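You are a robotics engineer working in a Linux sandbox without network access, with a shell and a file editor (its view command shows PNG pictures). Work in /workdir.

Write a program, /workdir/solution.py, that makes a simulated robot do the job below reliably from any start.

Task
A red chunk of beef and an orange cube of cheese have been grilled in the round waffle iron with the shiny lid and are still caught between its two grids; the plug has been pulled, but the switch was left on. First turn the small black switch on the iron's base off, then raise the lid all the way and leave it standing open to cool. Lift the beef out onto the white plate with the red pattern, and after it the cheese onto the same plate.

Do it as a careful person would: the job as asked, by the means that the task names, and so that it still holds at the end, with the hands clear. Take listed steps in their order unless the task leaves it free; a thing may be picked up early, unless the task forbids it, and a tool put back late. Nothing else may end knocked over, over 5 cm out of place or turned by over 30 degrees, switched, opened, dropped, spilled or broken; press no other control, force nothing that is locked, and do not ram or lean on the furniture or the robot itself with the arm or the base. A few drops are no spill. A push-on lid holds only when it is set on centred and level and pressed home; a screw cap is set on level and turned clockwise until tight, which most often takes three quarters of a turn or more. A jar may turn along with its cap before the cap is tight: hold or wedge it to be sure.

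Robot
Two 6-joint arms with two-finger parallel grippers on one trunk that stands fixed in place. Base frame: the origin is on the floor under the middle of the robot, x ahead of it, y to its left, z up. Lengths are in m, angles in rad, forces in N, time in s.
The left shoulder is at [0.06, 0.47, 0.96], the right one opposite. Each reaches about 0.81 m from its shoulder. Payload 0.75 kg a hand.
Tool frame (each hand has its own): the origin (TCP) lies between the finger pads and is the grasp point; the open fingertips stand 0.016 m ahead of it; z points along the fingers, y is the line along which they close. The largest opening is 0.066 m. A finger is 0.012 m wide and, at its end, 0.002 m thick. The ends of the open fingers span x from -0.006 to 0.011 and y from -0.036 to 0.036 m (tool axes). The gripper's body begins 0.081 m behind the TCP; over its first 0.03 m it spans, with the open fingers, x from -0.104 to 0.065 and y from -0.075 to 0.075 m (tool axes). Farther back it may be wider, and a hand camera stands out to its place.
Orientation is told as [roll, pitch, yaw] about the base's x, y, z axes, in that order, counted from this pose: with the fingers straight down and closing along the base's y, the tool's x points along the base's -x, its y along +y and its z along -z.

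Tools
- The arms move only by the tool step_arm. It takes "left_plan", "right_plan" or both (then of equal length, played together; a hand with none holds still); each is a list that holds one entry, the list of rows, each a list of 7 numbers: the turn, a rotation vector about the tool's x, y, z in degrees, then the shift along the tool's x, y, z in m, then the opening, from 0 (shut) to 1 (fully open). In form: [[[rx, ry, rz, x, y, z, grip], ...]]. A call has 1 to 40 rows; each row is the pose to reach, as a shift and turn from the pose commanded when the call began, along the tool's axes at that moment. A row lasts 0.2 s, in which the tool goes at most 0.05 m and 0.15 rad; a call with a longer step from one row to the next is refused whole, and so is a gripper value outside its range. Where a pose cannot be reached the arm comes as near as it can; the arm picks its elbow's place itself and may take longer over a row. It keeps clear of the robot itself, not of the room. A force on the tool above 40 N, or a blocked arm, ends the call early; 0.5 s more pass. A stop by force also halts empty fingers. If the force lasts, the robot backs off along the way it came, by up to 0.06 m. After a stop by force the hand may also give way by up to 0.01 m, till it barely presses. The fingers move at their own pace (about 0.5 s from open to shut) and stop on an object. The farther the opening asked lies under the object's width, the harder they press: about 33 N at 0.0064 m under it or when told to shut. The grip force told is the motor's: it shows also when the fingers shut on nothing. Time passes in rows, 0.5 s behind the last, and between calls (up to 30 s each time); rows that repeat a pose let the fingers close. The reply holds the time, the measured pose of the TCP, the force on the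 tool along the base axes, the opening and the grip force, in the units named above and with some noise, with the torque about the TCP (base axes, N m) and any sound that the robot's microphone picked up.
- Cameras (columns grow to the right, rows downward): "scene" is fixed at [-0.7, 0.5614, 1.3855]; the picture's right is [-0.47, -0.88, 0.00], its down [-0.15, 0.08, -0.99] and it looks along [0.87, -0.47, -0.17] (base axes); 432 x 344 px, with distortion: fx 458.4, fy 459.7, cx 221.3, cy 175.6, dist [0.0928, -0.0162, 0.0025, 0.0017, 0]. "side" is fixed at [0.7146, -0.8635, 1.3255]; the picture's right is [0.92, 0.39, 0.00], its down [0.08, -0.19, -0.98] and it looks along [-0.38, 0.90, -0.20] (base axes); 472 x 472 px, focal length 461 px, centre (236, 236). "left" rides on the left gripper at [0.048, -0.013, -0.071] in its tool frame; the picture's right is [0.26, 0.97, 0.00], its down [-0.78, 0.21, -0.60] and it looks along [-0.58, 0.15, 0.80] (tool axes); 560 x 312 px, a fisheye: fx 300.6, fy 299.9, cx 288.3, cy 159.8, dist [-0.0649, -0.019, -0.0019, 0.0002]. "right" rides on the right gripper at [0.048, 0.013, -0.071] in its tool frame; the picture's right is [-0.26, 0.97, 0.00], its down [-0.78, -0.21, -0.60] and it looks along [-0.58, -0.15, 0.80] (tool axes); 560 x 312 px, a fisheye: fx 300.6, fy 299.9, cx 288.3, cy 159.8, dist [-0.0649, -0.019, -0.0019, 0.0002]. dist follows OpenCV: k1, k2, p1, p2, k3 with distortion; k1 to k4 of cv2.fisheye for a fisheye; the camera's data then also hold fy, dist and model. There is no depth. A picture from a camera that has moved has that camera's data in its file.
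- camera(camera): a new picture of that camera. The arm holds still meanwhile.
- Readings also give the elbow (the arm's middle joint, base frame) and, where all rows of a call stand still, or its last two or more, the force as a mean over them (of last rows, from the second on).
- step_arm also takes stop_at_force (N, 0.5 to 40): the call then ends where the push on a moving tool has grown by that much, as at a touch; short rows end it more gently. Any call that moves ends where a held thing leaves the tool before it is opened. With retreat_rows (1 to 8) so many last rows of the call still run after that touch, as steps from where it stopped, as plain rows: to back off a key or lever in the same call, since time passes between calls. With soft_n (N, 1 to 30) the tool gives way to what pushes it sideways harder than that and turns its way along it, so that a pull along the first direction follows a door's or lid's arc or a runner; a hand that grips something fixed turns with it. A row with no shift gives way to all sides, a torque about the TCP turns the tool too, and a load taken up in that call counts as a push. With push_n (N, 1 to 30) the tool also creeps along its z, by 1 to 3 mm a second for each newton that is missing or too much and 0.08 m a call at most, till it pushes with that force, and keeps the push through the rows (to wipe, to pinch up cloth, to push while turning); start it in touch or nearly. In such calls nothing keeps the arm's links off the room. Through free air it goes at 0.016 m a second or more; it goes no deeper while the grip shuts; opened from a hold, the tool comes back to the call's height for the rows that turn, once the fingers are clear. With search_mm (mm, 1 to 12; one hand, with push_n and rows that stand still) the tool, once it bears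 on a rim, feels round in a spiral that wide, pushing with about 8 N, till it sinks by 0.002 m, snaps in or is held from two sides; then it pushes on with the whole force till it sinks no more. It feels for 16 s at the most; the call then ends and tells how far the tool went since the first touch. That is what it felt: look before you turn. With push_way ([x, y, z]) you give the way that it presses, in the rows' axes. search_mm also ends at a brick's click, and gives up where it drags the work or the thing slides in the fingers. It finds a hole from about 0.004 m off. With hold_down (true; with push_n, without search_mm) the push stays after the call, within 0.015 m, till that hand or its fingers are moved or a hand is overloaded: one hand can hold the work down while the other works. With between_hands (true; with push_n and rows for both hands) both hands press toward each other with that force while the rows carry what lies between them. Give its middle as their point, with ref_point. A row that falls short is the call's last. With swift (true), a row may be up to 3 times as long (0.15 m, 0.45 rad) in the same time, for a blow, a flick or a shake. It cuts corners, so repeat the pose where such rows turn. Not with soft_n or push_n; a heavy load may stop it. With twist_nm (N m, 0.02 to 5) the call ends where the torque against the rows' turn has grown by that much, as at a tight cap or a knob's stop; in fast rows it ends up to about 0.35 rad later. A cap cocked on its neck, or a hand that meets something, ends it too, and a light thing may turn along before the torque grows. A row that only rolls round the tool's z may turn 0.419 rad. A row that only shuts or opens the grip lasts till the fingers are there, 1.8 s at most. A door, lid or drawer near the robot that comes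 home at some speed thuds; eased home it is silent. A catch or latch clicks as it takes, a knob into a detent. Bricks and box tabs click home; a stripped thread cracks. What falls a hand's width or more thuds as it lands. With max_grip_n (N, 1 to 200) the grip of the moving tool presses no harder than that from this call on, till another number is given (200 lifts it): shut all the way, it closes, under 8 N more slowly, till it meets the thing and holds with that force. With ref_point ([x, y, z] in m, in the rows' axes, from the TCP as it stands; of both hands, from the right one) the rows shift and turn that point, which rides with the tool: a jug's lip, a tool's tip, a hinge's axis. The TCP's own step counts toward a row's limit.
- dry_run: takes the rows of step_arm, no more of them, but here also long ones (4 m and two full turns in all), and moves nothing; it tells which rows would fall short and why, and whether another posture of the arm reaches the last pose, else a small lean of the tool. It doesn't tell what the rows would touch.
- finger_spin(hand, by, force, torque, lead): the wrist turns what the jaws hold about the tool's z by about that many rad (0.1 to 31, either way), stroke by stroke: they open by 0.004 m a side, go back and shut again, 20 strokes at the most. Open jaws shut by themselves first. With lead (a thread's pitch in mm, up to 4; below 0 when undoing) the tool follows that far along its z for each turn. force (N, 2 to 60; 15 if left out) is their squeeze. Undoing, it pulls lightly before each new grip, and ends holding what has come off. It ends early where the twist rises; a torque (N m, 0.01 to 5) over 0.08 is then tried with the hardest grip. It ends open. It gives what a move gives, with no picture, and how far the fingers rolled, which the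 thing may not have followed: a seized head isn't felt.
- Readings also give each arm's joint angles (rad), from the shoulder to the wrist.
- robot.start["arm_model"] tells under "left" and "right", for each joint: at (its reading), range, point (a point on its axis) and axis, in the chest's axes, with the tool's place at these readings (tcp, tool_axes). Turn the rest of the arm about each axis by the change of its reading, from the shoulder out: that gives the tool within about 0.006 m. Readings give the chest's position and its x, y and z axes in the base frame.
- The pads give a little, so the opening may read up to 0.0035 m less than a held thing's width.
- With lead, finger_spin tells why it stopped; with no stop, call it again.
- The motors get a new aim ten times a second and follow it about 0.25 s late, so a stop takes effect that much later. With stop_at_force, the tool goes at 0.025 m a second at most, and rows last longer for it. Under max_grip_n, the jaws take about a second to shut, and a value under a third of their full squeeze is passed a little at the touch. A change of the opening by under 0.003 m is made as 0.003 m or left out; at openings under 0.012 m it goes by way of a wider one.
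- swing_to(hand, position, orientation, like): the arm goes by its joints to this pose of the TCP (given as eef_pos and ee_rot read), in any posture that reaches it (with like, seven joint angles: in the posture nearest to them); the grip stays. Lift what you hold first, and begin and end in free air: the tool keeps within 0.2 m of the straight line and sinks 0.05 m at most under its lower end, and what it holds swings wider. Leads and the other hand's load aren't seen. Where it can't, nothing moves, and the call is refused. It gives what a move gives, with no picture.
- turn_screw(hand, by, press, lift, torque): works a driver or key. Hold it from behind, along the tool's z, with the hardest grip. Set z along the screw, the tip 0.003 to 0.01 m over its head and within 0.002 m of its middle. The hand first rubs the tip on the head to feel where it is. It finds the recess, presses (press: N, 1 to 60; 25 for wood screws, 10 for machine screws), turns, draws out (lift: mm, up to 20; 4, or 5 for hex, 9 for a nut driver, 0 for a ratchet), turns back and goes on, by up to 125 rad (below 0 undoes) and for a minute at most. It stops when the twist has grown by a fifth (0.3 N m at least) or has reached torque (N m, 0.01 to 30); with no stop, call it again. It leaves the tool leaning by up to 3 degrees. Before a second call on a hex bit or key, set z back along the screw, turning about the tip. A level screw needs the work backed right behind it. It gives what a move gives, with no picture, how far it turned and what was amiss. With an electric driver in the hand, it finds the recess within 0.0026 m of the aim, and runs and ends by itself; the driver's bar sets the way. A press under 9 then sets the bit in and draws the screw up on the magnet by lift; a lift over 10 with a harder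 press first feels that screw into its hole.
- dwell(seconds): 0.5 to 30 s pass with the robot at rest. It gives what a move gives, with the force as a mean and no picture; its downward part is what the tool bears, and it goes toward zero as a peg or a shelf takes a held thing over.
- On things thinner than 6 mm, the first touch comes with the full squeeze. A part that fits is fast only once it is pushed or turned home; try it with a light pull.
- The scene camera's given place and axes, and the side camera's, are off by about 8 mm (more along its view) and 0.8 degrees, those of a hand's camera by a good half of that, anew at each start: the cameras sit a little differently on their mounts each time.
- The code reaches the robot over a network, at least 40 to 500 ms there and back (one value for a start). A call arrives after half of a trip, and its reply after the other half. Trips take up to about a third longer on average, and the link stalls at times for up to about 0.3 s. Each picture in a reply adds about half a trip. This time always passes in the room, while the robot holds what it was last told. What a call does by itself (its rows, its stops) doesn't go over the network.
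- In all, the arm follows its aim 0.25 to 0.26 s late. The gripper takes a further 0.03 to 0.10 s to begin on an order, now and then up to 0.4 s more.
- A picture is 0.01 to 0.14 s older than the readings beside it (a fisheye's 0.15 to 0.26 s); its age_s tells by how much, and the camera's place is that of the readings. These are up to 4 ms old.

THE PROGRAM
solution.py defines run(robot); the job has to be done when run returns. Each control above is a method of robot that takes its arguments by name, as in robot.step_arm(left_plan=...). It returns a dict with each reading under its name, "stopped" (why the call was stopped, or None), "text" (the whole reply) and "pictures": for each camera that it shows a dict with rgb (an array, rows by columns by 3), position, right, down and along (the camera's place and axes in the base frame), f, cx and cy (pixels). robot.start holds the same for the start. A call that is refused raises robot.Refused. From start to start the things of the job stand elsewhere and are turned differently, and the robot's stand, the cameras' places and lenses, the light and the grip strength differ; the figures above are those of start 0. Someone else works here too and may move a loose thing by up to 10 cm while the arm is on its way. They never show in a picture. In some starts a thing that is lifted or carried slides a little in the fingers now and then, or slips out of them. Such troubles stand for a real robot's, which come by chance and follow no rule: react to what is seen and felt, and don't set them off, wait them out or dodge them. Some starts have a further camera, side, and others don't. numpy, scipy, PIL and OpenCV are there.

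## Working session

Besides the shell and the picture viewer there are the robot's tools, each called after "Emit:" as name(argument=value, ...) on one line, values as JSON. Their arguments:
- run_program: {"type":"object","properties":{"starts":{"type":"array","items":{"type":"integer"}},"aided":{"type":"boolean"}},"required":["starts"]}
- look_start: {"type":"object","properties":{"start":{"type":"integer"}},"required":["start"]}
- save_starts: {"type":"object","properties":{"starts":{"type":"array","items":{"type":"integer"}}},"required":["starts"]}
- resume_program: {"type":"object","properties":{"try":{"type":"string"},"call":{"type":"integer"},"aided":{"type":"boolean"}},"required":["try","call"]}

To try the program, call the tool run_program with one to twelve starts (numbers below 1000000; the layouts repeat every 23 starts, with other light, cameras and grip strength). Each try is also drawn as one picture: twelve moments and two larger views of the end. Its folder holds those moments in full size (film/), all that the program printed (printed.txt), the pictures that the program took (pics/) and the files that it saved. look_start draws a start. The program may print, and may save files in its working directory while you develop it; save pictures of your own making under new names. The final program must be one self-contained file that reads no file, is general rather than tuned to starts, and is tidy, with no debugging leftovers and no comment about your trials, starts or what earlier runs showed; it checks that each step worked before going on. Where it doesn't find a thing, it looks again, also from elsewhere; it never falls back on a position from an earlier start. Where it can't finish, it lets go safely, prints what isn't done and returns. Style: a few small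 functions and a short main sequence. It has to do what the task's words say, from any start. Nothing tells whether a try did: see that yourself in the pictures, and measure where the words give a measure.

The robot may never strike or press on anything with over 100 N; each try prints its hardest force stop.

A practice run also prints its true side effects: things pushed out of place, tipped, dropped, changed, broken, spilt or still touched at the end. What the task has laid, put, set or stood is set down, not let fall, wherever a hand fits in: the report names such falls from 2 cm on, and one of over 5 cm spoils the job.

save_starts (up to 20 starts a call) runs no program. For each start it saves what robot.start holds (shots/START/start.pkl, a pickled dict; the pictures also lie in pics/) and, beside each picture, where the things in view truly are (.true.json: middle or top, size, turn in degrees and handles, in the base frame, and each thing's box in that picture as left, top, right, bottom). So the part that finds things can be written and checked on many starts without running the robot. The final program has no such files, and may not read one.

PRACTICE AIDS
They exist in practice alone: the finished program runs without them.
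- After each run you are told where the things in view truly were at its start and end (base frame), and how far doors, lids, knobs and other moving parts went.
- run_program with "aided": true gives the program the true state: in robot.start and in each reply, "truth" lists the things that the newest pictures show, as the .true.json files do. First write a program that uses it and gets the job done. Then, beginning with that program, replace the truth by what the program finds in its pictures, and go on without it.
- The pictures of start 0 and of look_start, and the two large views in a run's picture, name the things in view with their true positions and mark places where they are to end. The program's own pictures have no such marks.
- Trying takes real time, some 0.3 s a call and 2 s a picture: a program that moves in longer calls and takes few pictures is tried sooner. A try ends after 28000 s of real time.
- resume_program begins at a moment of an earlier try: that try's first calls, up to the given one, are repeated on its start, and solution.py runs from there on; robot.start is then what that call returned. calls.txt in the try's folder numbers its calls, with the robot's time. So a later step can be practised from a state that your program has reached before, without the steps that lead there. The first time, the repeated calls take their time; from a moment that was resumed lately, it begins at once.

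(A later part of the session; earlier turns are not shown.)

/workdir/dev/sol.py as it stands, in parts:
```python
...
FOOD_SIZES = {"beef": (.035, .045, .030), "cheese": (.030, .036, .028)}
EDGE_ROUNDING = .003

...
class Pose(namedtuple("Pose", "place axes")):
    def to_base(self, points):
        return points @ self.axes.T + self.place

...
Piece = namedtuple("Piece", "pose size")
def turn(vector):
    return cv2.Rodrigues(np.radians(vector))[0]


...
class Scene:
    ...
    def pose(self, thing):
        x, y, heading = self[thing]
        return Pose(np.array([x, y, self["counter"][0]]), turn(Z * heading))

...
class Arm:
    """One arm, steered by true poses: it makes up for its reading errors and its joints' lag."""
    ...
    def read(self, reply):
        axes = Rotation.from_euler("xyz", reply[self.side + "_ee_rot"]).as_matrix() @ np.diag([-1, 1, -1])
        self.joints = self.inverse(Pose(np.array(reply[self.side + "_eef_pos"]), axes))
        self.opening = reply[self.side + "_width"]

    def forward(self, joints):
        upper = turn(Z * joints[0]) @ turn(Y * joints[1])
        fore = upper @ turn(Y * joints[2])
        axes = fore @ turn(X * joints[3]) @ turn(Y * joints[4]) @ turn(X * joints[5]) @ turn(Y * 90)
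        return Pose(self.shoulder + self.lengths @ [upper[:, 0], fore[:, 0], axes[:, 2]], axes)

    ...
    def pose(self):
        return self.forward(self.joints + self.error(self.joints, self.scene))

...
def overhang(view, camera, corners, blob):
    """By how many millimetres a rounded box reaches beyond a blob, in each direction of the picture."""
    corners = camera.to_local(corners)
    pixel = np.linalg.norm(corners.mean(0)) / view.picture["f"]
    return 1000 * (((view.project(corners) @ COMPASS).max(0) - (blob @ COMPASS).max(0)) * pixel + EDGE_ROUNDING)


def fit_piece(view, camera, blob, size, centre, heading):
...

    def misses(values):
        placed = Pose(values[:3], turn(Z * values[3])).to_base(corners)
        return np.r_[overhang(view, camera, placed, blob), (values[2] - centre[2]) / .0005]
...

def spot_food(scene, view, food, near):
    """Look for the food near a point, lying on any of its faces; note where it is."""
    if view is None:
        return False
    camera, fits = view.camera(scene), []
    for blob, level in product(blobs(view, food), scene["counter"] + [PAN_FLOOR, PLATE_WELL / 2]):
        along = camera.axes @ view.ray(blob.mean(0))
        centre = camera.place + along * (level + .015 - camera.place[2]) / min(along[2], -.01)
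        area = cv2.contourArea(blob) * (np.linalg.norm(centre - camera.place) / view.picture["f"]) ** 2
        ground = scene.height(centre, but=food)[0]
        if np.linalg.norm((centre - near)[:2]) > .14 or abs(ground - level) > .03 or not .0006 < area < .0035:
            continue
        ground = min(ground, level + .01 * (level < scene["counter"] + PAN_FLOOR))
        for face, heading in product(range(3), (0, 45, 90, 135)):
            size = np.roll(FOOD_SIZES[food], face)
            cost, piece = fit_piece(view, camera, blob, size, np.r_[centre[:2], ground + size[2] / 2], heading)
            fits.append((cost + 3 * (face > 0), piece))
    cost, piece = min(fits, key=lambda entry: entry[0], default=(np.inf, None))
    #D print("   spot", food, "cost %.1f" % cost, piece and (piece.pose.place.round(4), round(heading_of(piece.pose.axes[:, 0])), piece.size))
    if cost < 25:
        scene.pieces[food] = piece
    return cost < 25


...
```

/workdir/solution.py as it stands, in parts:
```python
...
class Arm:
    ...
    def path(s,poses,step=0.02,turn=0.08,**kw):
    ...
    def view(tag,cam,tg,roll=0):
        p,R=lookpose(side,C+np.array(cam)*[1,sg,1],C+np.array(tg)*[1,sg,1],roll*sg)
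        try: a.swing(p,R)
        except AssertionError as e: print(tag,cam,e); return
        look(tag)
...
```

View /workdir/dev/m1.png

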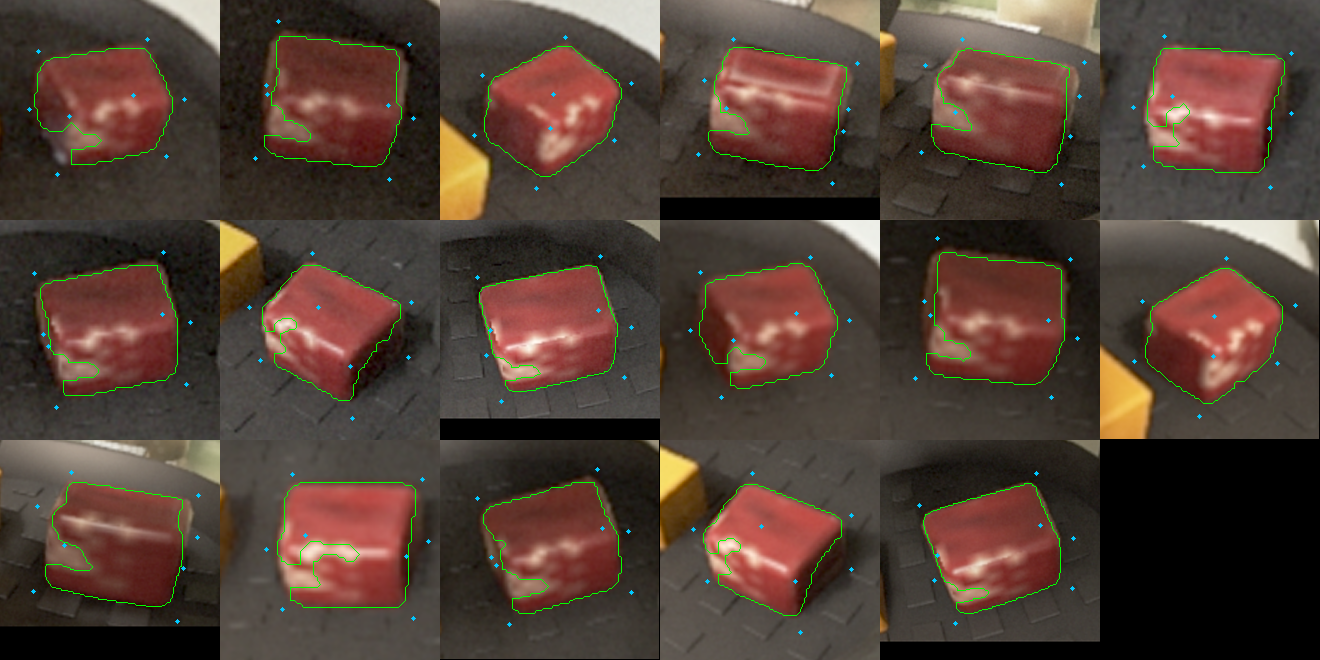

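```bash
cd /workdir/dev; python - <<'E'
s=open('sol.py').read()
old=s[s.index('    def misses(values):\n        placed'):s.index('def spot_food')]
new='''    def pose(values):
        return Pose(np.r_[values[:2], centre[2]], turn(Z * values[2]))

    def misses(values):
        gaps = overhang(view, camera, pose(values).to_base(corners), blob)
        return gaps - np.clip(gaps.mean(), -1, 1.5)
    result = least_squares(misses, np.r_[centre[:2], heading], loss="soft_l1", x_scale=[1, 1, 3000], max_nfev=20)
    return result.cost, Piece(pose(result.x), size)


'''
s=s.replace(old,new).replace('EDGE_ROUNDING = .003','EDGE_ROUNDING = .004')
open('sol.py','w').write(s)
E
cat > foot.py <<'E'


# ---- debug wrapper
import builtins, pickle, time, traceback
np.set_printoptions(linewidth=220, suppress=True)
DBG, SHOWN, LOG, TRUTH = open("debug.txt", "w"), [], [], {}
def print(*a):
    builtins.print(*a, file=DBG, flush=True)
    if str(a[0]).startswith(("Trying", "Stopped")): builtins.print(*a)
def show(view, pixels, ok):
    im = view.picture["rgb"].copy()
    for u, o in zip(pixels, ok): cv2.circle(im, tuple(int(x + .5) for x in u), 1, (0, 255, 0) if o else (255, 0, 0), -1)
    im = im[::-1, ::-1].copy(); cv2.putText(im, "%d" % view.number, (4, 16), 0, .6, (255, 0, 255), 2); SHOWN.append(im)
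def wrap(name):
    f = globals()[name]
    def g(*a, **k):
        r = f(*a, **k); sc = a[0]
        print(name, [x for x in a if isinstance(x, (str, int))], "->", r if isinstance(r, (bool, np.bool_)) else "", "| iron", sc["iron"].round(4), "lid %.1f lever %.1f" % (sc["lid"][0], sc["lever"][0]), "plate", sc["plate"][:2].round(4) if "plate" in sc.slots else "")
        if TRUTH: print("      truth", {n: t.get("now", t["centre"]) for n, t in TRUTH.items() if n.split()[0] in ("waffle", "cake", "beef", "cheese")})
        return r
    globals()[name] = g
for n in "find_iron switch_is_off press_switch lid_is_open raise_lid find_plate pick_up set_down carry_once is_served".split(): wrap(n)
_drive, _look, _open, _run = Arm.drive, Arm.look, Arm.set_opening, run
def drive(self, path, touching=False):
    try: _drive(self, path, touching)
    finally:
        want = self.forward(path[-1]).place; got = self.forward(self.joints).place
        print(" %s%s #%d" % (self.side[0], "T" if touching else " ", len(LOG)), self.pose.place.round(3), "err", ((got - want) * 1000).round(1), "q", self.joints.round().astype(int), "F", np.round(LOG[-1][self.side + "_force"]).astype(int), "w", self.opening)
        LOG[-1].update(q=self.joints, qc=self.commanded, way=self.way, touching=touching, side=self.side)
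def look(self):
    v = _look(self); v.number = len(LOG); print(" look #%d" % v.number); LOG[-1].update(side=self.side, q=self.joints, w=self.opening, grip=self.grip); return v
def set_opening(self, *a, **k):
    _open(self, *a, **k); print(" grip", np.round(a, 4), k, "->", self.opening, LOG[-1][self.side + "_gripper_force"])
Arm.drive, Arm.look, Arm.set_opening = drive, look, set_opening
class Rec:
    def __init__(s, r): s.r = r; s.start = r.start; s.Refused = r.Refused
    def __getattr__(s, n):
        def f(**k):
            r = getattr(s.r, n)(**k); LOG.append(dict(r, call=n)); TRUTH.update({t["name"]: t for t in r.get("truth") or []})
            heard = [l for l in r["text"].split("\n") if "sound" in l or "hear" in l]
            if r.get("stopped") or heard: print("  !!", r.get("stopped"), heard)
            return r
        return f
def run(robot):
    t0 = time.time()
    try: _run(Rec(robot))
    except Exception: print(traceback.format_exc()); raise
    finally:
        builtins.print("calls", len(LOG), "real", round(time.time() - t0), "clock", [r["clock"] for r in LOG if "clock" in r][-1:])
        pickle.dump((robot.start, LOG), open("log.pkl", "wb"))
        for k in range(0, len(SHOWN), 20):
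            ims = SHOWN[k:k + 20]; ims += [0 * ims[0]] * (-len(ims) % 4)
            cv2.imwrite("fits%d.jpg" % (k // 20), np.vstack([np.hstack(ims[i:i + 4]) for i in range(0, len(ims), 4)])[..., ::-1])
E
cat > mk.sh <<'E'
#!/bin/bash
cd /workdir/dev
if [ "$1" = final ]; then grep -v '^ *#D ' sol.py > ../solution.py; else (sed 's/#D //' sol.py; cat foot.py) > ../solution.py; fi
python -m py_compile ../solution.py && rm -rf ../__pycache__ && wc -l ../solution.py
E
chmod +x mk.sh; ./mk.sh; python replay.py 007_start3 007_start13 | grep -A1 -E "spot|slide|lid|lever" | grep -v -E "^--|^[0-9]" | cut -c1-140 | head -90
```

```text
1015 ../solution.py
   lever [-25.] -25.0
   lid [98.70261023] 99.2
   spot beef cost 3.3 (array([0.4093, 0.153 , 0.9649]), 3, array([0.035, 0.045, 0.03 ]))
     true [0.4, 0.148, 0.965] 89.0
   spot cheese cost 1.4 (array([0.407 , 0.218 , 0.9639]), -1, array([0.03 , 0.036, 0.028]))
     true [0.4, 0.213, 0.964] 89.0
   lid [98.60043449] 99.2
   spot beef cost 7.0 (array([0.4091, 0.1533, 0.9644]), 4, array([0.035, 0.045, 0.03 ]))
     true [0.4, 0.148, 0.965] 89.0
   spot cheese cost 0.7 (array([0.407 , 0.2183, 0.9634]), 1, array([0.03 , 0.036, 0.028]))
     true [0.4, 0.213, 0.964] 89.0
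   lid [89.88728507] 99.2
   spot beef cost 2.4 (array([0.4087, 0.1546, 0.9641]), 3, array([0.035, 0.045, 0.03 ]))
     true [0.4, 0.148, 0.965] 89.0
   spot cheese cost 3.3 (array([0.4066, 0.2189, 0.9631]), -1, array([0.03 , 0.036, 0.028]))
     true [0.4, 0.213, 0.964] 89.0
   spot beef cost 2.8 (array([0.4125, 0.1516, 0.9641]), 7, array([0.035, 0.045, 0.03 ]))
     true [0.4, 0.148, 0.965] 89.0
   spot beef cost 10.4 (array([0.4091, 0.1555, 0.9629]), 5, array([0.035, 0.045, 0.03 ]))
     true [0.4, 0.148, 0.965] 89.0
   slide -1.0 centre [ 0.3412 -0.0256  1.01  ] [0.33, -0.027, 1.013]
   slide -2.0 centre [ 0.3664 -0.0687  0.9604] [0.355, -0.07, 0.959]
   spot cheese cost 1.5 (array([0.4111, 0.2208, 0.962 ]), -179, array([0.03 , 0.036, 0.028]))
     true [0.4, 0.213, 0.964] 89.0
   spot cheese cost 0.5 (array([0.4059, 0.2186, 0.9628]), -179, array([0.03 , 0.036, 0.028]))
     true [0.4, 0.213, 0.964] 89.0
   slide -1.0 centre [0.3813 0.0052 1.0088] [0.371, 0.001, 1.012]
   slide -0.5 centre [ 0.4054 -0.0407  0.9571] [0.395, -0.044, 0.959]
   spot beef cost 35.7 (array([ 0.3761, -0.1053,  0.9178]), 139, array([0.035, 0.045, 0.03 ]))
     true [0.36, -0.106, 0.92] 31.0
   spot cheese cost 2.9 (array([ 0.4244, -0.0643,  0.9168]), 121, array([0.03 , 0.036, 0.028]))
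     true [0.408, -0.074, 0.919] 28.0
   spot beef cost 34.3 (array([ 0.3744, -0.1052,  0.9179]), 141, array([0.035, 0.045, 0.03 ]))
     true [0.36, -0.106, 0.92] 31.0
   spot cheese cost 0.9 (array([ 0.4222, -0.0653,  0.9169]), 121, array([0.03 , 0.036, 0.028]))
     true [0.408, -0.074, 0.919] 28.0
   lever [4.27178574] 6.0
   lid [89.73288248] 89.9
   fit plate 58 matched 1.00 surprise 0.2
   spot beef cost 4.6 (array([ 0.5593, -0.3907,  0.9653]), 3, array([0.035, 0.045, 0.03 ]))
     true [0.551, -0.402, 0.965] 90.0
   spot cheese cost 5.4 (array([ 0.556 , -0.3256,  0.9643]), 3, array([0.03 , 0.036, 0.028]))
     true [0.55, -0.338, 0.964] 90.0
   lid [75.56754233] 89.9
   spot beef cost 5.5 (array([ 0.5601, -0.3927,  0.9655]), 4, array([0.035, 0.045, 0.03 ]))
     true [0.551, -0.402, 0.965] 90.0
   spot cheese cost 1.3 (array([ 0.5574, -0.3277,  0.9645]), -179, array([0.03 , 0.036, 0.028]))
     true [0.55, -0.338, 0.964] 90.0
   lid [84.88726172] 89.9
   spot beef cost 9.1 (array([ 0.5589, -0.3921,  0.9655]), 5, array([0.035, 0.045, 0.03 ]))
     true [0.551, -0.402, 0.965] 90.0
   spot cheese cost 5.0 (array([ 0.556 , -0.327 ,  0.9645]), 3, array([0.03 , 0.036, 0.028]))
     true [0.55, -0.338, 0.964] 90.0
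   spot beef cost 6.3 (array([ 0.5596, -0.3958,  0.9655]), 5, array([0.035, 0.045, 0.03 ]))
     true [0.551, -0.402, 0.965] 90.0
   spot beef cost 5.7 (array([ 0.5599, -0.3943,  0.9657]), 4, array([0.035, 0.045, 0.03 ]))
     true [0.551, -0.402, 0.965] 90.0
   slide -4.5 centre [ 0.4631 -0.6541  1.0299] [0.452, -0.66, 1.024]
   slide -4.5 centre [ 0.5071 -0.6767  0.973 ] [0.498, -0.682, 0.968]
   spot cheese cost 0.8 (array([ 0.5558, -0.3318,  0.9645]), 1, array([0.03 , 0.036, 0.028]))
     true [0.55, -0.338, 0.964] 90.0
   spot cheese cost 0.6 (array([ 0.5557, -0.3321,  0.9636]), 1, array([0.03 , 0.036, 0.028]))
     true [0.55, -0.338, 0.964] 90.0
   slide 1.5 centre [ 0.4765 -0.6088  1.0228] [0.468, -0.615, 1.024]
   slide 2.0 centre [ 0.5213 -0.6324  0.9652] [0.514, -0.638, 0.967]
   spot beef cost 56.5 (array([ 0.5277, -0.6905,  0.9272]), 108, array([0.03 , 0.035, 0.045]))
     true [0.522, -0.701, 0.92] 68.0
   spot cheese cost 0.5 (array([ 0.5502, -0.639 ,  0.9187]), -26, array([0.03 , 0.036, 0.028]))
     true [0.542, -0.649, 0.919] 66.0
   spot beef cost 33.5 (array([ 0.5311, -0.6921,  0.9195]), -21, array([0.035, 0.045, 0.03 ]))
     true [0.522, -0.701, 0.92] 68.0
   spot cheese cost 0.9 (array([ 0.5488, -0.6389,  0.9185]), 155, array([0.03 , 0.036, 0.028]))
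     true [0.542, -0.649, 0.919] 66.0
```

```bash
cd /workdir; ls; ls dev; ls runs | tail -20; cat dev/mk.sh; cat dev/foot.py
```

```text
dev
pics
runs
shots
solution.py
start0
ba.py
ba1.py
common.py
e1.py
e2.py
e3.py
e4.py
e5.py
fing.py
foodfit.py
foot.py
kb.pkl
kb.py
kb.txt
kb_007_start0.png
kb_007_start13.png
kb_007_start2.png
kb_007_start3.png
lagfit.py
last.sh
lib0.py
m1.png
m2.png
m3.png
mk.sh
ov1.py
pv.pkl
pv.py
pv_007_start0.png
pv_007_start13.png
pv_007_start2.png
pv_007_start3.png
reach.py
replay.py
seg.py
show.py
sol.py
v1.py
003_start1
004_start1
005_start1
006_start1
007_start0
007_start13
007_start2
007_start3
#!/bin/bash
cd /workdir/dev
if [ "$1" = final ]; then grep -v '^ *#D ' sol.py > ../solution.py; else (sed 's/#D //' sol.py; cat foot.py) > ../solution.py; fi
python -m py_compile ../solution.py && rm -rf ../__pycache__ && wc -l ../solution.py


# ---- debug wrapper
import builtins, pickle, time, traceback
np.set_printoptions(linewidth=220, suppress=True)
DBG, SHOWN, LOG, TRUTH = open("debug.txt", "w"), [], [], {}
def print(*a):
    builtins.print(*a, file=DBG, flush=True)
    if str(a[0]).startswith(("Trying", "Stopped")): builtins.print(*a)
def show(view, pixels, ok):
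    im = view.picture["rgb"].copy()
    for u, o in zip(pixels, ok): cv2.circle(im, tuple(int(x + .5) for x in u), 1, (0, 255, 0) if o else (255, 0, 0), -1)
    im = im[::-1, ::-1].copy(); cv2.putText(im, "%d" % view.number, (4, 16), 0, .6, (255, 0, 255), 2); SHOWN.append(im)
def wrap(name):
    f = globals()[name]
    def g(*a, **k):
        r = f(*a, **k); sc = a[0]
        print(name, [x for x in a if isinstance(x, (str, int))], "->", r if isinstance(r, (bool, np.bool_)) else "", "| iron", sc["iron"].round(4), "lid %.1f lever %.1f" % (sc["lid"][0], sc["lever"][0]), "plate", sc["plate"][:2].round(4) if "plate" in sc.slots else "")
        if TRUTH: print("      truth", {n: t.get("now", t["centre"]) for n, t in TRUTH.items() if n.split()[0] in ("waffle", "cake", "beef", "cheese")})
        return r
    globals()[name] = g
for n in "find_iron switch_is_off press_switch lid_is_open raise_lid find_plate pick_up set_down carry_once is_served".split(): wrap(n)
_drive, _look, _open, _run = Arm.drive, Arm.look, Arm.set_opening, run
def drive(self, path, touching=False):
    try: _drive(self, path, touching)
    finally:
        want = self.forward(path[-1]).place; got = self.forward(self.joints).place
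        print(" %s%s #%d" % (self.side[0], "T" if touching else " ", len(LOG)), self.pose.place.round(3), "err", ((got - want) * 1000).round(1), "q", self.joints.round().astype(int), "F", np.round(LOG[-1][self.side + "_force"]).astype(int), "w", self.opening)
        LOG[-1].update(q=self.joints, qc=self.commanded, way=self.way, touching=touching, side=self.side)
def look(self):
    v = _look(self); v.number = len(LOG); print(" look #%d" % v.number); LOG[-1].update(side=self.side, q=self.joints, w=self.opening, grip=self.grip); return v
def set_opening(self, *a, **k):
    _open(self, *a, **k); print(" grip", np.round(a, 4), k, "->", self.opening, LOG[-1][self.side + "_gripper_force"])
Arm.drive, Arm.look, Arm.set_opening = drive, look, set_opening
class Rec:
    def __init__(s, r): s.r = r; s.start = r.start; s.Refused = r.Refused
    def __getattr__(s, n):
        def f(**k):
            r = getattr(s.r, n)(**k); LOG.append(dict(r, call=n)); TRUTH.update({t["name"]: t for t in r.get("truth") or []})
            heard = [l for l in r["text"].split("\n") if "sound" in l or "hear" in l]
            if r.get("stopped") or heard: print("  !!", r.get("stopped"), heard)
            return r
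        return f
def run(robot):
    t0 = time.time()
    try: _run(Rec(robot))
    except Exception: print(traceback.format_exc()); raise
    finally:
        builtins.print("calls", len(LOG), "real", round(time.time() - t0), "clock", [r["clock"] for r in LOG if "clock" in r][-1:])
        pickle.dump((robot.start, LOG), open("log.pkl", "wb"))
        for k in range(0, len(SHOWN), 20):
            ims = SHOWN[k:k + 20]; ims += [0 * ims[0]] * (-len(ims) % 4)
            cv2.imwrite("fits%d.jpg" % (k // 20), np.vstack([np.hstack(ims[i:i + 4]) for i in range(0, len(ims), 4)])[..., ::-1])
```

```bash
cd /workdir; sed -n 1,420p dev/sol.py
```

```text
"""Switch the waffle iron off, open its lid, and lift the beef and then the cheese onto the plate.

The hand cameras find the things by fitting their outlines to the pictures. The same fits
calibrate the arms, whose readings differ from where the hands truly are. Every step is
checked in a new picture and repeated if it has not worked.
Lengths are in metres, angles in degrees.
"""
from collections import namedtuple
from itertools import product

import cv2
import numpy as np
from scipy.optimize import least_squares
from scipy.spatial.transform import Rotation

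X, Y, Z = np.eye(3)

# The iron, from the counter under its middle; x points from its front to its hinge.
HINGE, LEVER_PIVOT = np.array([.102, 0, .077]), np.array([-.103, 0, .025])
HANDLE = np.array([[-.0921, .0342, .0828], [-.1182, .0295, .0828], [-.1263, .0211, .0828], [-.1358, 0, .0828]])
LID_OPEN, LEVER_OFF = 100, -25
PAN_FLOOR, PLATE_WELL = .05, .005
IRON_PROFILE = [0, .080, .082, .094, .096, .111, .112], [PAN_FLOOR, PAN_FLOOR, .072, .072, .046, .046, 0]
PLATE_PROFILE = [0, .05, .09, .092], [PLATE_WELL, PLATE_WELL, .022, 0]
FOOD_SIZES = {"beef": (.035, .045, .030), "cheese": (.030, .036, .028)}
EDGE_ROUNDING = .004

# The hand, in tool axes; the y of a finger counts from the middle of its pad.
FULL_OPENING = .066
FINGERTIP = np.array([[-.0018, -.0003, .017], [.008, -.0003, .017], [-.0018, .0013, .017], [.008, .0013, .017],
                      [-.0116, .0023, -.011], [.016, .0023, -.011], [-.008, .0129, -.011], [.0138, .0129, -.011]])
FINGER_ROOT = np.array([[-.028, .004, -.055], [.029, .004, -.055], [-.028, .03, -.055], [.029, .03, -.055]])
HAND_BODY = np.array(list(product([-.104, 0, .065], np.linspace(-.075, .075, 7), [-.081, -.111])))
TIP, PINCH = np.array([.003, 0, .017]), np.array([.003, 0, .008])


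class Trouble(Exception):
    """A move or a search has not worked."""


# ---------------------------------------------------------------- geometry

class Pose(namedtuple("Pose", "place axes")):
    def to_base(self, points):
        return points @ self.axes.T + self.place

    def to_local(self, points):
        return (points - self.place) @ self.axes

    def shifted(self, shift):
        return Pose(self.place + shift, self.axes)

    def backed(self, length):
        return self.shifted(-length * self.axes[:, 2])


Piece = namedtuple("Piece", "pose size")


def turn(vector):
    return cv2.Rodrigues(np.radians(vector))[0]


def turn_between(first, second):
    return Rotation.from_matrix(first.axes.T @ second.axes).as_rotvec(degrees=True)


def heading_of(vector):
    return np.degrees(np.arctan2(vector[1], vector[0]))


def aim(heading, dip, roll=0):
    """Tool axes that point along heading and dip; at roll 0 the camera is underneath."""
    return turn(Z * heading) @ turn(Y * dip) @ turn(X * roll) @ turn(Y * 90)


def pose_with(point, target, axes):
    """The pose that brings a point of the tool to the target."""
    return Pose(target - axes @ point, axes)


def ring(radius, height, count=36):
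    angles = np.linspace(0, 2 * np.pi, count, endpoint=False)
    return np.c_[radius * np.cos(angles), radius * np.sin(angles), np.full(count, height)]


def box(size):
    return np.array(list(product((-.5, .5), repeat=3))) * size


def ball(radius):
    return radius * np.vstack([ring(np.cos(up), np.sin(up), 10) for up in (-1.1, -.55, 0, .55, 1.1)] + [Z, -Z])


def both_fingers(points, opening):
    return [(points + Y * opening / 2) * [1, side, 1] for side in (1, -1)]


def hinged(points, angle):
    return (points - HINGE) @ turn(Y * angle).T + HINGE


PAN = [ring(.097, .0446), np.r_[ring(.0907, .0446), ring(.0907, .071)]]
LAMPS = [ball(.0055) * [.4, 1, 1] + [-.0956, y, .0254] for y in (.04, -.04)]
LEVER = box([.02, .0076, .0048]) - X * .0128
LID_DOME = np.r_[ring(.0931, .0799), ring(.0745, .0951), ring(.0466, .1024)]
LID_GRID = ring(.0852, .0715)
HANDLE_BARS = [np.r_[ball(.0064) + a, ball(.0064) + b] * [1, side, 1]
               for a, b in zip(HANDLE, HANDLE[1:]) for side in (1, -1)]
PLATE_LINE = ring(.0855, .0176, 72)
COMPASS = ring(1, 0, 24)[:, :2].T


# ---------------------------------------------------------------- what is known about the scene

class Scene:
    """A joint Gaussian estimate of where the things stand and of the arms' errors."""

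    def __init__(self, counter):
        self.slots, self.mean, self.cov = {}, np.zeros(0), np.zeros((0, 0))
        self.pieces = {}
        self.assume("counter", [counter], .004)
        self.assume("lid", [5], 2)
        self.assume("lever", [-LEVER_OFF], 5)

    def assume(self, name, values, spread):
        """Start the estimate of one thing afresh."""
        if name not in self.slots:
            self.slots[name] = len(self.mean) + np.arange(len(values))
            self.mean, self.cov = np.pad(self.mean, (0, len(values))), np.pad(self.cov, (0, len(values)))
        slot = self.slots[name]
        self.mean[slot], self.cov[slot, :], self.cov[:, slot] = values, 0, 0
        self.loosen(name, spread)

    def loosen(self, name, spread):
        self.cov[self.slots[name], self.slots[name]] += np.square(spread)

    def varied(self, mean):
        other = object.__new__(Scene)
        other.__dict__.update(self.__dict__, mean=mean)
        return other

    def __getitem__(self, name):
        return self.mean[self.slots[name]]

    def pose(self, thing):
        x, y, heading = self[thing]
        return Pose(np.array([x, y, self["counter"][0]]), turn(Z * heading))

    def height(self, points, but=None):
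        """The height of whatever stands under these points, leaving out one food."""
        points = np.atleast_2d(points)
        on_iron, on_plate = (self.pose(thing).to_local(points) for thing in ("iron", "plate"))
        under_lid = (np.abs(on_iron[:, 0] - .13) < .04) & (np.abs(on_iron[:, 1]) < .1)
        top = self["counter"] + np.max([np.interp(np.hypot(*on_iron.T[:2]), *IRON_PROFILE), .32 * under_lid,
                                        np.interp(np.hypot(*on_plate.T[:2]), *PLATE_PROFILE)], axis=0)
        for food, (pose, size) in self.pieces.items():
            if food != but:
                covered = (np.abs(pose.to_local(points)) < size / 2 + .005)[:, :2].all(1)
                top = np.where(covered, pose.place[2] + size[2] / 2, top)
        return top

    def shape(self, thing, view):
        """A thing as a list of convex parts, each given by its corners."""
        if thing == "fingers":
            return [view.tool(self).to_base(part) for part in both_fingers(FINGERTIP, view.opening)]
        parts = [PLATE_LINE]
        if thing == "iron":
            angle = self["lid"][0]
            lid = hinged(LID_GRID, angle) if angle > 45 else np.r_[hinged(LID_DOME, angle), ring(.089, .07)]
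            lever = LEVER @ turn(Y * self["lever"]).T + LEVER_PIVOT
            parts = PAN + LAMPS + [lid, lever] + [hinged(bar, angle) for bar in HANDLE_BARS]
        pose = self.pose(thing)
        return [pose.to_base(part) for part in parts]


# ---------------------------------------------------------------- the arms

class Arm:
    """One arm, steered by true poses: it makes up for its reading errors and its joints' lag."""

    def __init__(self, robot, side, scene):
        self.robot, self.side, self.scene = robot, side, scene
        self.outward = 1 if side == "left" else -1
        model, picture = robot.start["arm_model"][side], robot.start["pictures"][side]
        pivots = np.vstack([np.array(model["point"])[[1, 3, 5]], model["tcp"]])
        self.shoulder = pivots[0] + robot.start["chest position"]
        self.lengths = np.linalg.norm(np.diff(pivots, axis=0), axis=1)
        self.read(robot.start)
        travel = np.degrees(np.array(model["range"]).T - model["at"])[:, [0, 1, 3, 4, 5, 6]]
        self.low, self.high = self.joints + travel[0] + 3, self.joints + travel[1] - 3
        self.low[[2, 4]] = 13, 10  # short of a straight elbow and a straight wrist
        self.home, self.commanded, self.way, self.grip = self.joints, self.joints, np.zeros(6), 1
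        self.lag = np.array([[0, -.08, .3, 0, 0, 0], [.2, .6, .5, .2, .25, .2]]).T  # per joint: offset, friction
        self.lag_cov = np.array([np.diag([.3, .3 * friction]) ** 2 for friction in self.lag[:, 1]])
        tool = self.forward(self.joints)
        camera_axes = np.array([picture["right"], picture["down"], picture["along"]]).T
        self.mount = Pose(tool.to_local(picture["position"]), Rotation.from_matrix(tool.axes.T @ camera_axes).as_matrix())
        scene.assume((side, "zero"), np.zeros(6), [1, 1.2, 1.2, 2, 2, 2])
        scene.assume((side, "sag"), [.12, .12], .15)
        scene.assume((side, "play"), np.zeros(6), 0)
        scene.assume((side, "mount"), np.zeros(6), [.004] * 3 + [.3] * 3)

    def read(self, reply):
        axes = Rotation.from_euler("xyz", reply[self.side + "_ee_rot"]).as_matrix() @ np.diag([-1, 1, -1])
        self.joints = self.inverse(Pose(np.array(reply[self.side + "_eef_pos"]), axes))
        self.opening = reply[self.side + "_width"]

    def forward(self, joints):
        upper = turn(Z * joints[0]) @ turn(Y * joints[1])
        fore = upper @ turn(Y * joints[2])
        axes = fore @ turn(X * joints[3]) @ turn(Y * joints[4]) @ turn(X * joints[5]) @ turn(Y * 90)
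        return Pose(self.shoulder + self.lengths @ [upper[:, 0], fore[:, 0], axes[:, 2]], axes)

    def inverse(self, pose):
        upper, fore, hand = self.lengths
        wrist = pose.backed(hand).place - self.shoulder
        bend = np.arccos(np.clip((wrist @ wrist - upper ** 2 - fore ** 2) / (2 * upper * fore), -1, 1))
        rise = np.arctan2(wrist[2], np.hypot(*wrist[:2])) + np.arctan2(fore * np.sin(bend), upper + fore * np.cos(bend))
        arm = [heading_of(wrist), -np.degrees(rise), np.degrees(bend)]
        rest = (turn(Z * arm[0]) @ turn(Y * (arm[1] + arm[2]))).T @ pose.axes @ turn(Y * -90)
        return np.r_[arm, Rotation.from_matrix(rest).as_euler("XYX", degrees=True)]

    @staticmethod
    def load(joints):
        """Roughly the torques of the arm's weight on shoulder and elbow."""
        elbow = 3.7 * np.cos(np.radians(joints[1] + joints[2]))
        return np.array([elbow + 6 * np.cos(np.radians(joints[1])), elbow])

    def error(self, joints, scene):
        """How far the true joint angles are from these readings."""
        sag = scene[self.side, "sag"] * self.load(joints)
        return scene[self.side, "zero"] + scene[self.side, "play"] + np.r_[0, sag, 0, 0, 0]

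    @property
    def pose(self):
        return self.forward(self.joints + self.error(self.joints, self.scene))

    @property
    def holding(self):
        return self.grip == 0 and self.opening > .015

    def heading_to(self, point):
        return heading_of(point - self.shoulder)

    def reaches(self, *poses):
        return all((self.low < joints).all() and (joints < self.high).all() for joints in map(self.inverse, poses))

    def readings_for(self, pose):
        joints = self.inverse(pose)
        return joints - self.error(joints, self.scene)

    def trail(self, joints, way):
        """How far the joints rest from their command after moving this way (-1 to 1 each)."""
        weight = np.r_[0, self.load(joints)[0], 0, 0, 0, 0]
        return self.lag[:, 0] + .18 * weight - (self.lag[:, 1] + .08 * weight) * way

    def learn_lag(self, travelled):
        surprise = self.joints - self.commanded - self.trail(self.joints, self.way)
        self.lag_cov += np.diag([.06 + .01 * travelled, .02 + .003 * travelled]) ** 2
        for k in np.flatnonzero(np.abs(self.way) == 1):
            effect = np.array([1, -self.way[k]])
            gain = self.lag_cov[k] @ effect / (effect @ self.lag_cov[k] @ effect + .15 ** 2)
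            self.lag[k] += gain * surprise[k]
            self.lag_cov[k] -= np.outer(gain, effect @ self.lag_cov[k])

    def send(self, commands, **options):
        origin = self.forward(self.commanded)
        rows = [np.r_[turn_between(origin, pose), origin.to_local(pose.place), self.grip].tolist()
                for pose in map(self.forward, commands)]
        reply = self.robot.step_arm(**{self.side + "_plan": [rows]}, **options)
        self.read(reply)
        self.commanded = commands[-1]
        if reply["stopped"]:
            self.way = np.zeros(6)
            self.commanded = self.joints - self.trail(self.joints, 0)
            self.lag_cov += np.diag([.5, 0]) ** 2
            raise Trouble(reply["stopped"])

    def drive(self, path, touching=False):
        """Go through these joint readings, in rows as long as step_arm allows."""
        start, commands = self.joints, [self.commanded]
        for before, joints in zip([start] + path, path):
            self.way = np.clip(self.way + (joints - before) / .12, -1, 1)
            goal = joints - self.trail(joints, self.way)
            here, there = self.forward(commands[-1]), self.forward(goal)
            rows = max(np.linalg.norm(there.place - here.place) / .04, np.linalg.norm(turn_between(here, there)) / 7,
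                       np.abs(goal - commands[-1]).max() / 10)
            commands += list(np.linspace(commands[-1], goal, int(rows) + 2)[1:])
        for k in range(1, len(commands), 40):
            self.send(commands[k:k + 40])
        if not touching:
            self.learn_lag(np.abs(self.joints - start).max())

    def swing(self, joints):
        """Go by the joints, through free air."""
        steps = int(np.abs(joints - self.joints).max() / 4) + 2
        self.drive(list(np.linspace(self.joints, joints, steps)[1:]))

    def move(self, *poses, step=.015, touching=False):
        """Go through these poses along straight lines."""
        path = []
        for here, there in zip((self.pose,) + poses, poses):
            shift, spin = there.place - here.place, turn_between(here, there)
            steps = int(max(np.linalg.norm(shift) / step, np.linalg.norm(spin) / 4)) + 2
            path += [self.readings_for(Pose(here.place + part * shift, here.axes @ turn(part * spin)))
                     for part in np.linspace(0, 1, steps)[1:]]
        self.drive(path, touching)

    def settle(self, pose, **options):
        """Go to a pose in free air and correct what is left over."""
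        for _ in range(3):
            self.move(pose, **options)
            if np.linalg.norm(self.pose.place - pose.place) < .002:
                return

    def set_opening(self, opening, force=20):
        self.grip = min(1, opening / FULL_OPENING)
        self.send([self.commanded], max_grip_n=force)

    def park(self):
        if np.abs(self.joints - self.home).max() > 5:
            self.swing(self.home)

    def look(self):
        self.scene.assume((self.side, "play"), np.zeros(6), [.12, .12, .12, .25, .3, .3])
        return View(self, self.robot.camera(camera=self.side)["pictures"][self.side])

    def look_at(self, target, distance, elevation, heading, roll=0):
        """A view of the target from about that direction, with the target just clear of the fingertips."""
        sight = self.mount.axes @ turn(X * 10) @ Z
        for slope in elevation + np.array([0, -8, 8, -16, 16]):
            along = aim(heading, slope)[:, 2]
            axes = aim(heading, slope + 25 * (roll == 0), roll)
            axes = Rotation.align_vectors([along], [axes @ sight])[0].as_matrix() @ axes
            pose = pose_with(self.mount.place, target - distance * along, axes)
            if self.reaches(pose):
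                self.swing(self.readings_for(pose))
                return self.look()
        return None


# ---------------------------------------------------------------- seeing

class View:
    """A picture of a hand camera, with the arm's readings at that moment."""

    def __init__(self, arm, picture):
        self.arm, self.picture = arm, picture
        self.joints, self.opening, self.holding = arm.joints, arm.opening, arm.holding
        rgb = picture["rgb"].astype(np.float32)
        self.brightness = np.sqrt(rgb.mean(2))
        self.blueness = 50 * (rgb[..., 2] - rgb[..., 0]) / (rgb.mean(2) + 60)
        self.lens = np.array([[picture["f"], 0, picture["cx"]], [0, picture["fy"], picture["cy"]], [0, 0, 1]])

    def tool(self, scene):
        return self.arm.forward(self.joints + self.arm.error(self.joints, scene))

    def camera(self, scene):
        tool, mount, error = self.tool(scene), self.arm.mount, scene[self.arm.side, "mount"]
        return Pose(tool.to_base(mount.place + error[:3]), tool.axes @ turn(error[3:]) @ mount.axes)

    def project(self, points):
        """The pixels of points given in the camera's axes."""
        off_axis = np.hypot(points[:, 0], points[:, 1]) + 1e-9
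        angle = np.arctan2(off_axis, points[:, 2])
        radius = angle * np.polyval(np.r_[self.picture["dist"][::-1], 1], np.minimum(angle, 1.3) ** 2)
        return points[:, :2] * (radius / off_axis)[:, None] @ self.lens[:2, :2] + self.lens[:2, 2]

    def ray(self, pixel):
        """The direction of a pixel in the camera's axes."""
        flat = cv2.fisheye.undistortPoints(np.array([[pixel]], float), self.lens, np.array(self.picture["dist"]))
        return np.r_[flat.ravel(), 1]

    def blinds(self, scene):
        """The convex parts of the hand that hide what is behind them."""
        parts = both_fingers(np.r_[FINGERTIP, FINGER_ROOT], self.opening) + [box([.045] * 3) + PINCH] * self.holding
        return [self.tool(scene).to_base(part) for part in parts]

    def contrast(self, thing, pixels, normals, scale):
        """How clearly the thing's outline shows at these pixels: the plate's blue line, or a dark thing's edge."""
        image = cv2.GaussianBlur(self.blueness if thing == "plate" else self.brightness, (0, 0), .7 * scale)

        def tone(offset):
            where = np.float32(pixels + offset * normals)
            return cv2.remap(image, where[..., 0], where[..., 1], cv2.INTER_LINEAR, borderMode=cv2.BORDER_REPLICATE)
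        if thing == "plate":
            return tone(0) - np.maximum(tone(2 + scale), tone(-2 - scale))
        return tone(scale) - tone(-scale)


def outline(scene, view, thing):
    """Points on the thing's visible outline: as (corner, corner, share between them), pixels and normals."""
    camera, parts = view.camera(scene), scene.shape(thing, view)
    solids = [camera.to_local(part) for part in parts + view.blinds(scene) * (thing != "fingers")]
    corners, starts = np.vstack(solids), np.cumsum([0] + [len(solid) for solid in solids])
    flat, pixels = corners[:, :2] / np.maximum(corners[:, 2:], .004), view.project(corners)
    hulls = [a + cv2.convexHull(np.float32(flat[a:b]), returnPoints=False)[:, 0] for a, b in zip(starts, starts[1:])]
    first, second = np.concatenate(hulls), np.concatenate([np.roll(hull, -1) for hull in hulls])
    lengths = np.minimum(np.linalg.norm(pixels[second] - pixels[first], axis=1), 300) * (first < starts[len(parts)])
    if thing == "fingers":
        lengths *= (first % 8 < 4) | (second % 8 < 4)  # the fingers go on behind their tips
    ends = np.cumsum(lengths)
    marks = np.arange(2, ends[-1], 4)
    side = np.searchsorted(ends, marks)
    first, second, share = first[side], second[side], 1 - (ends[side] - marks) / lengths[side]
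    points = between(corners, first, second, share)
    pixels = view.project(points)
    along = view.project(between(corners, first, second, share + .01)) - pixels
    normals = along[:, ::-1] * [1, -1] / (np.linalg.norm(along, axis=1)[:, None] + 1e-12)
    seen = (pixels > 5).all(1) & (pixels < np.array(view.brightness.shape[::-1]) - 5).all(1)
    seen &= points[:, 2] > .55 * np.linalg.norm(points, axis=1)
    for k, hull in enumerate(hulls):
        outward = (flat[np.roll(hull, -1)] - flat[hull])[:, ::-1] * [1, -1]
        outward /= np.linalg.norm(outward, axis=1)[:, None] + 1e-12
        gap = (points[:, :2] / np.maximum(points[:, 2:], .004) @ outward.T - (flat[hull] * outward).sum(1)).max(1)
        seen &= (starts[k] <= first) & (first < starts[k + 1]) | (gap > (.001 if k < len(parts) else .02))
    return (first[seen], second[seen], share[seen]), pixels[seen], normals[seen]
```

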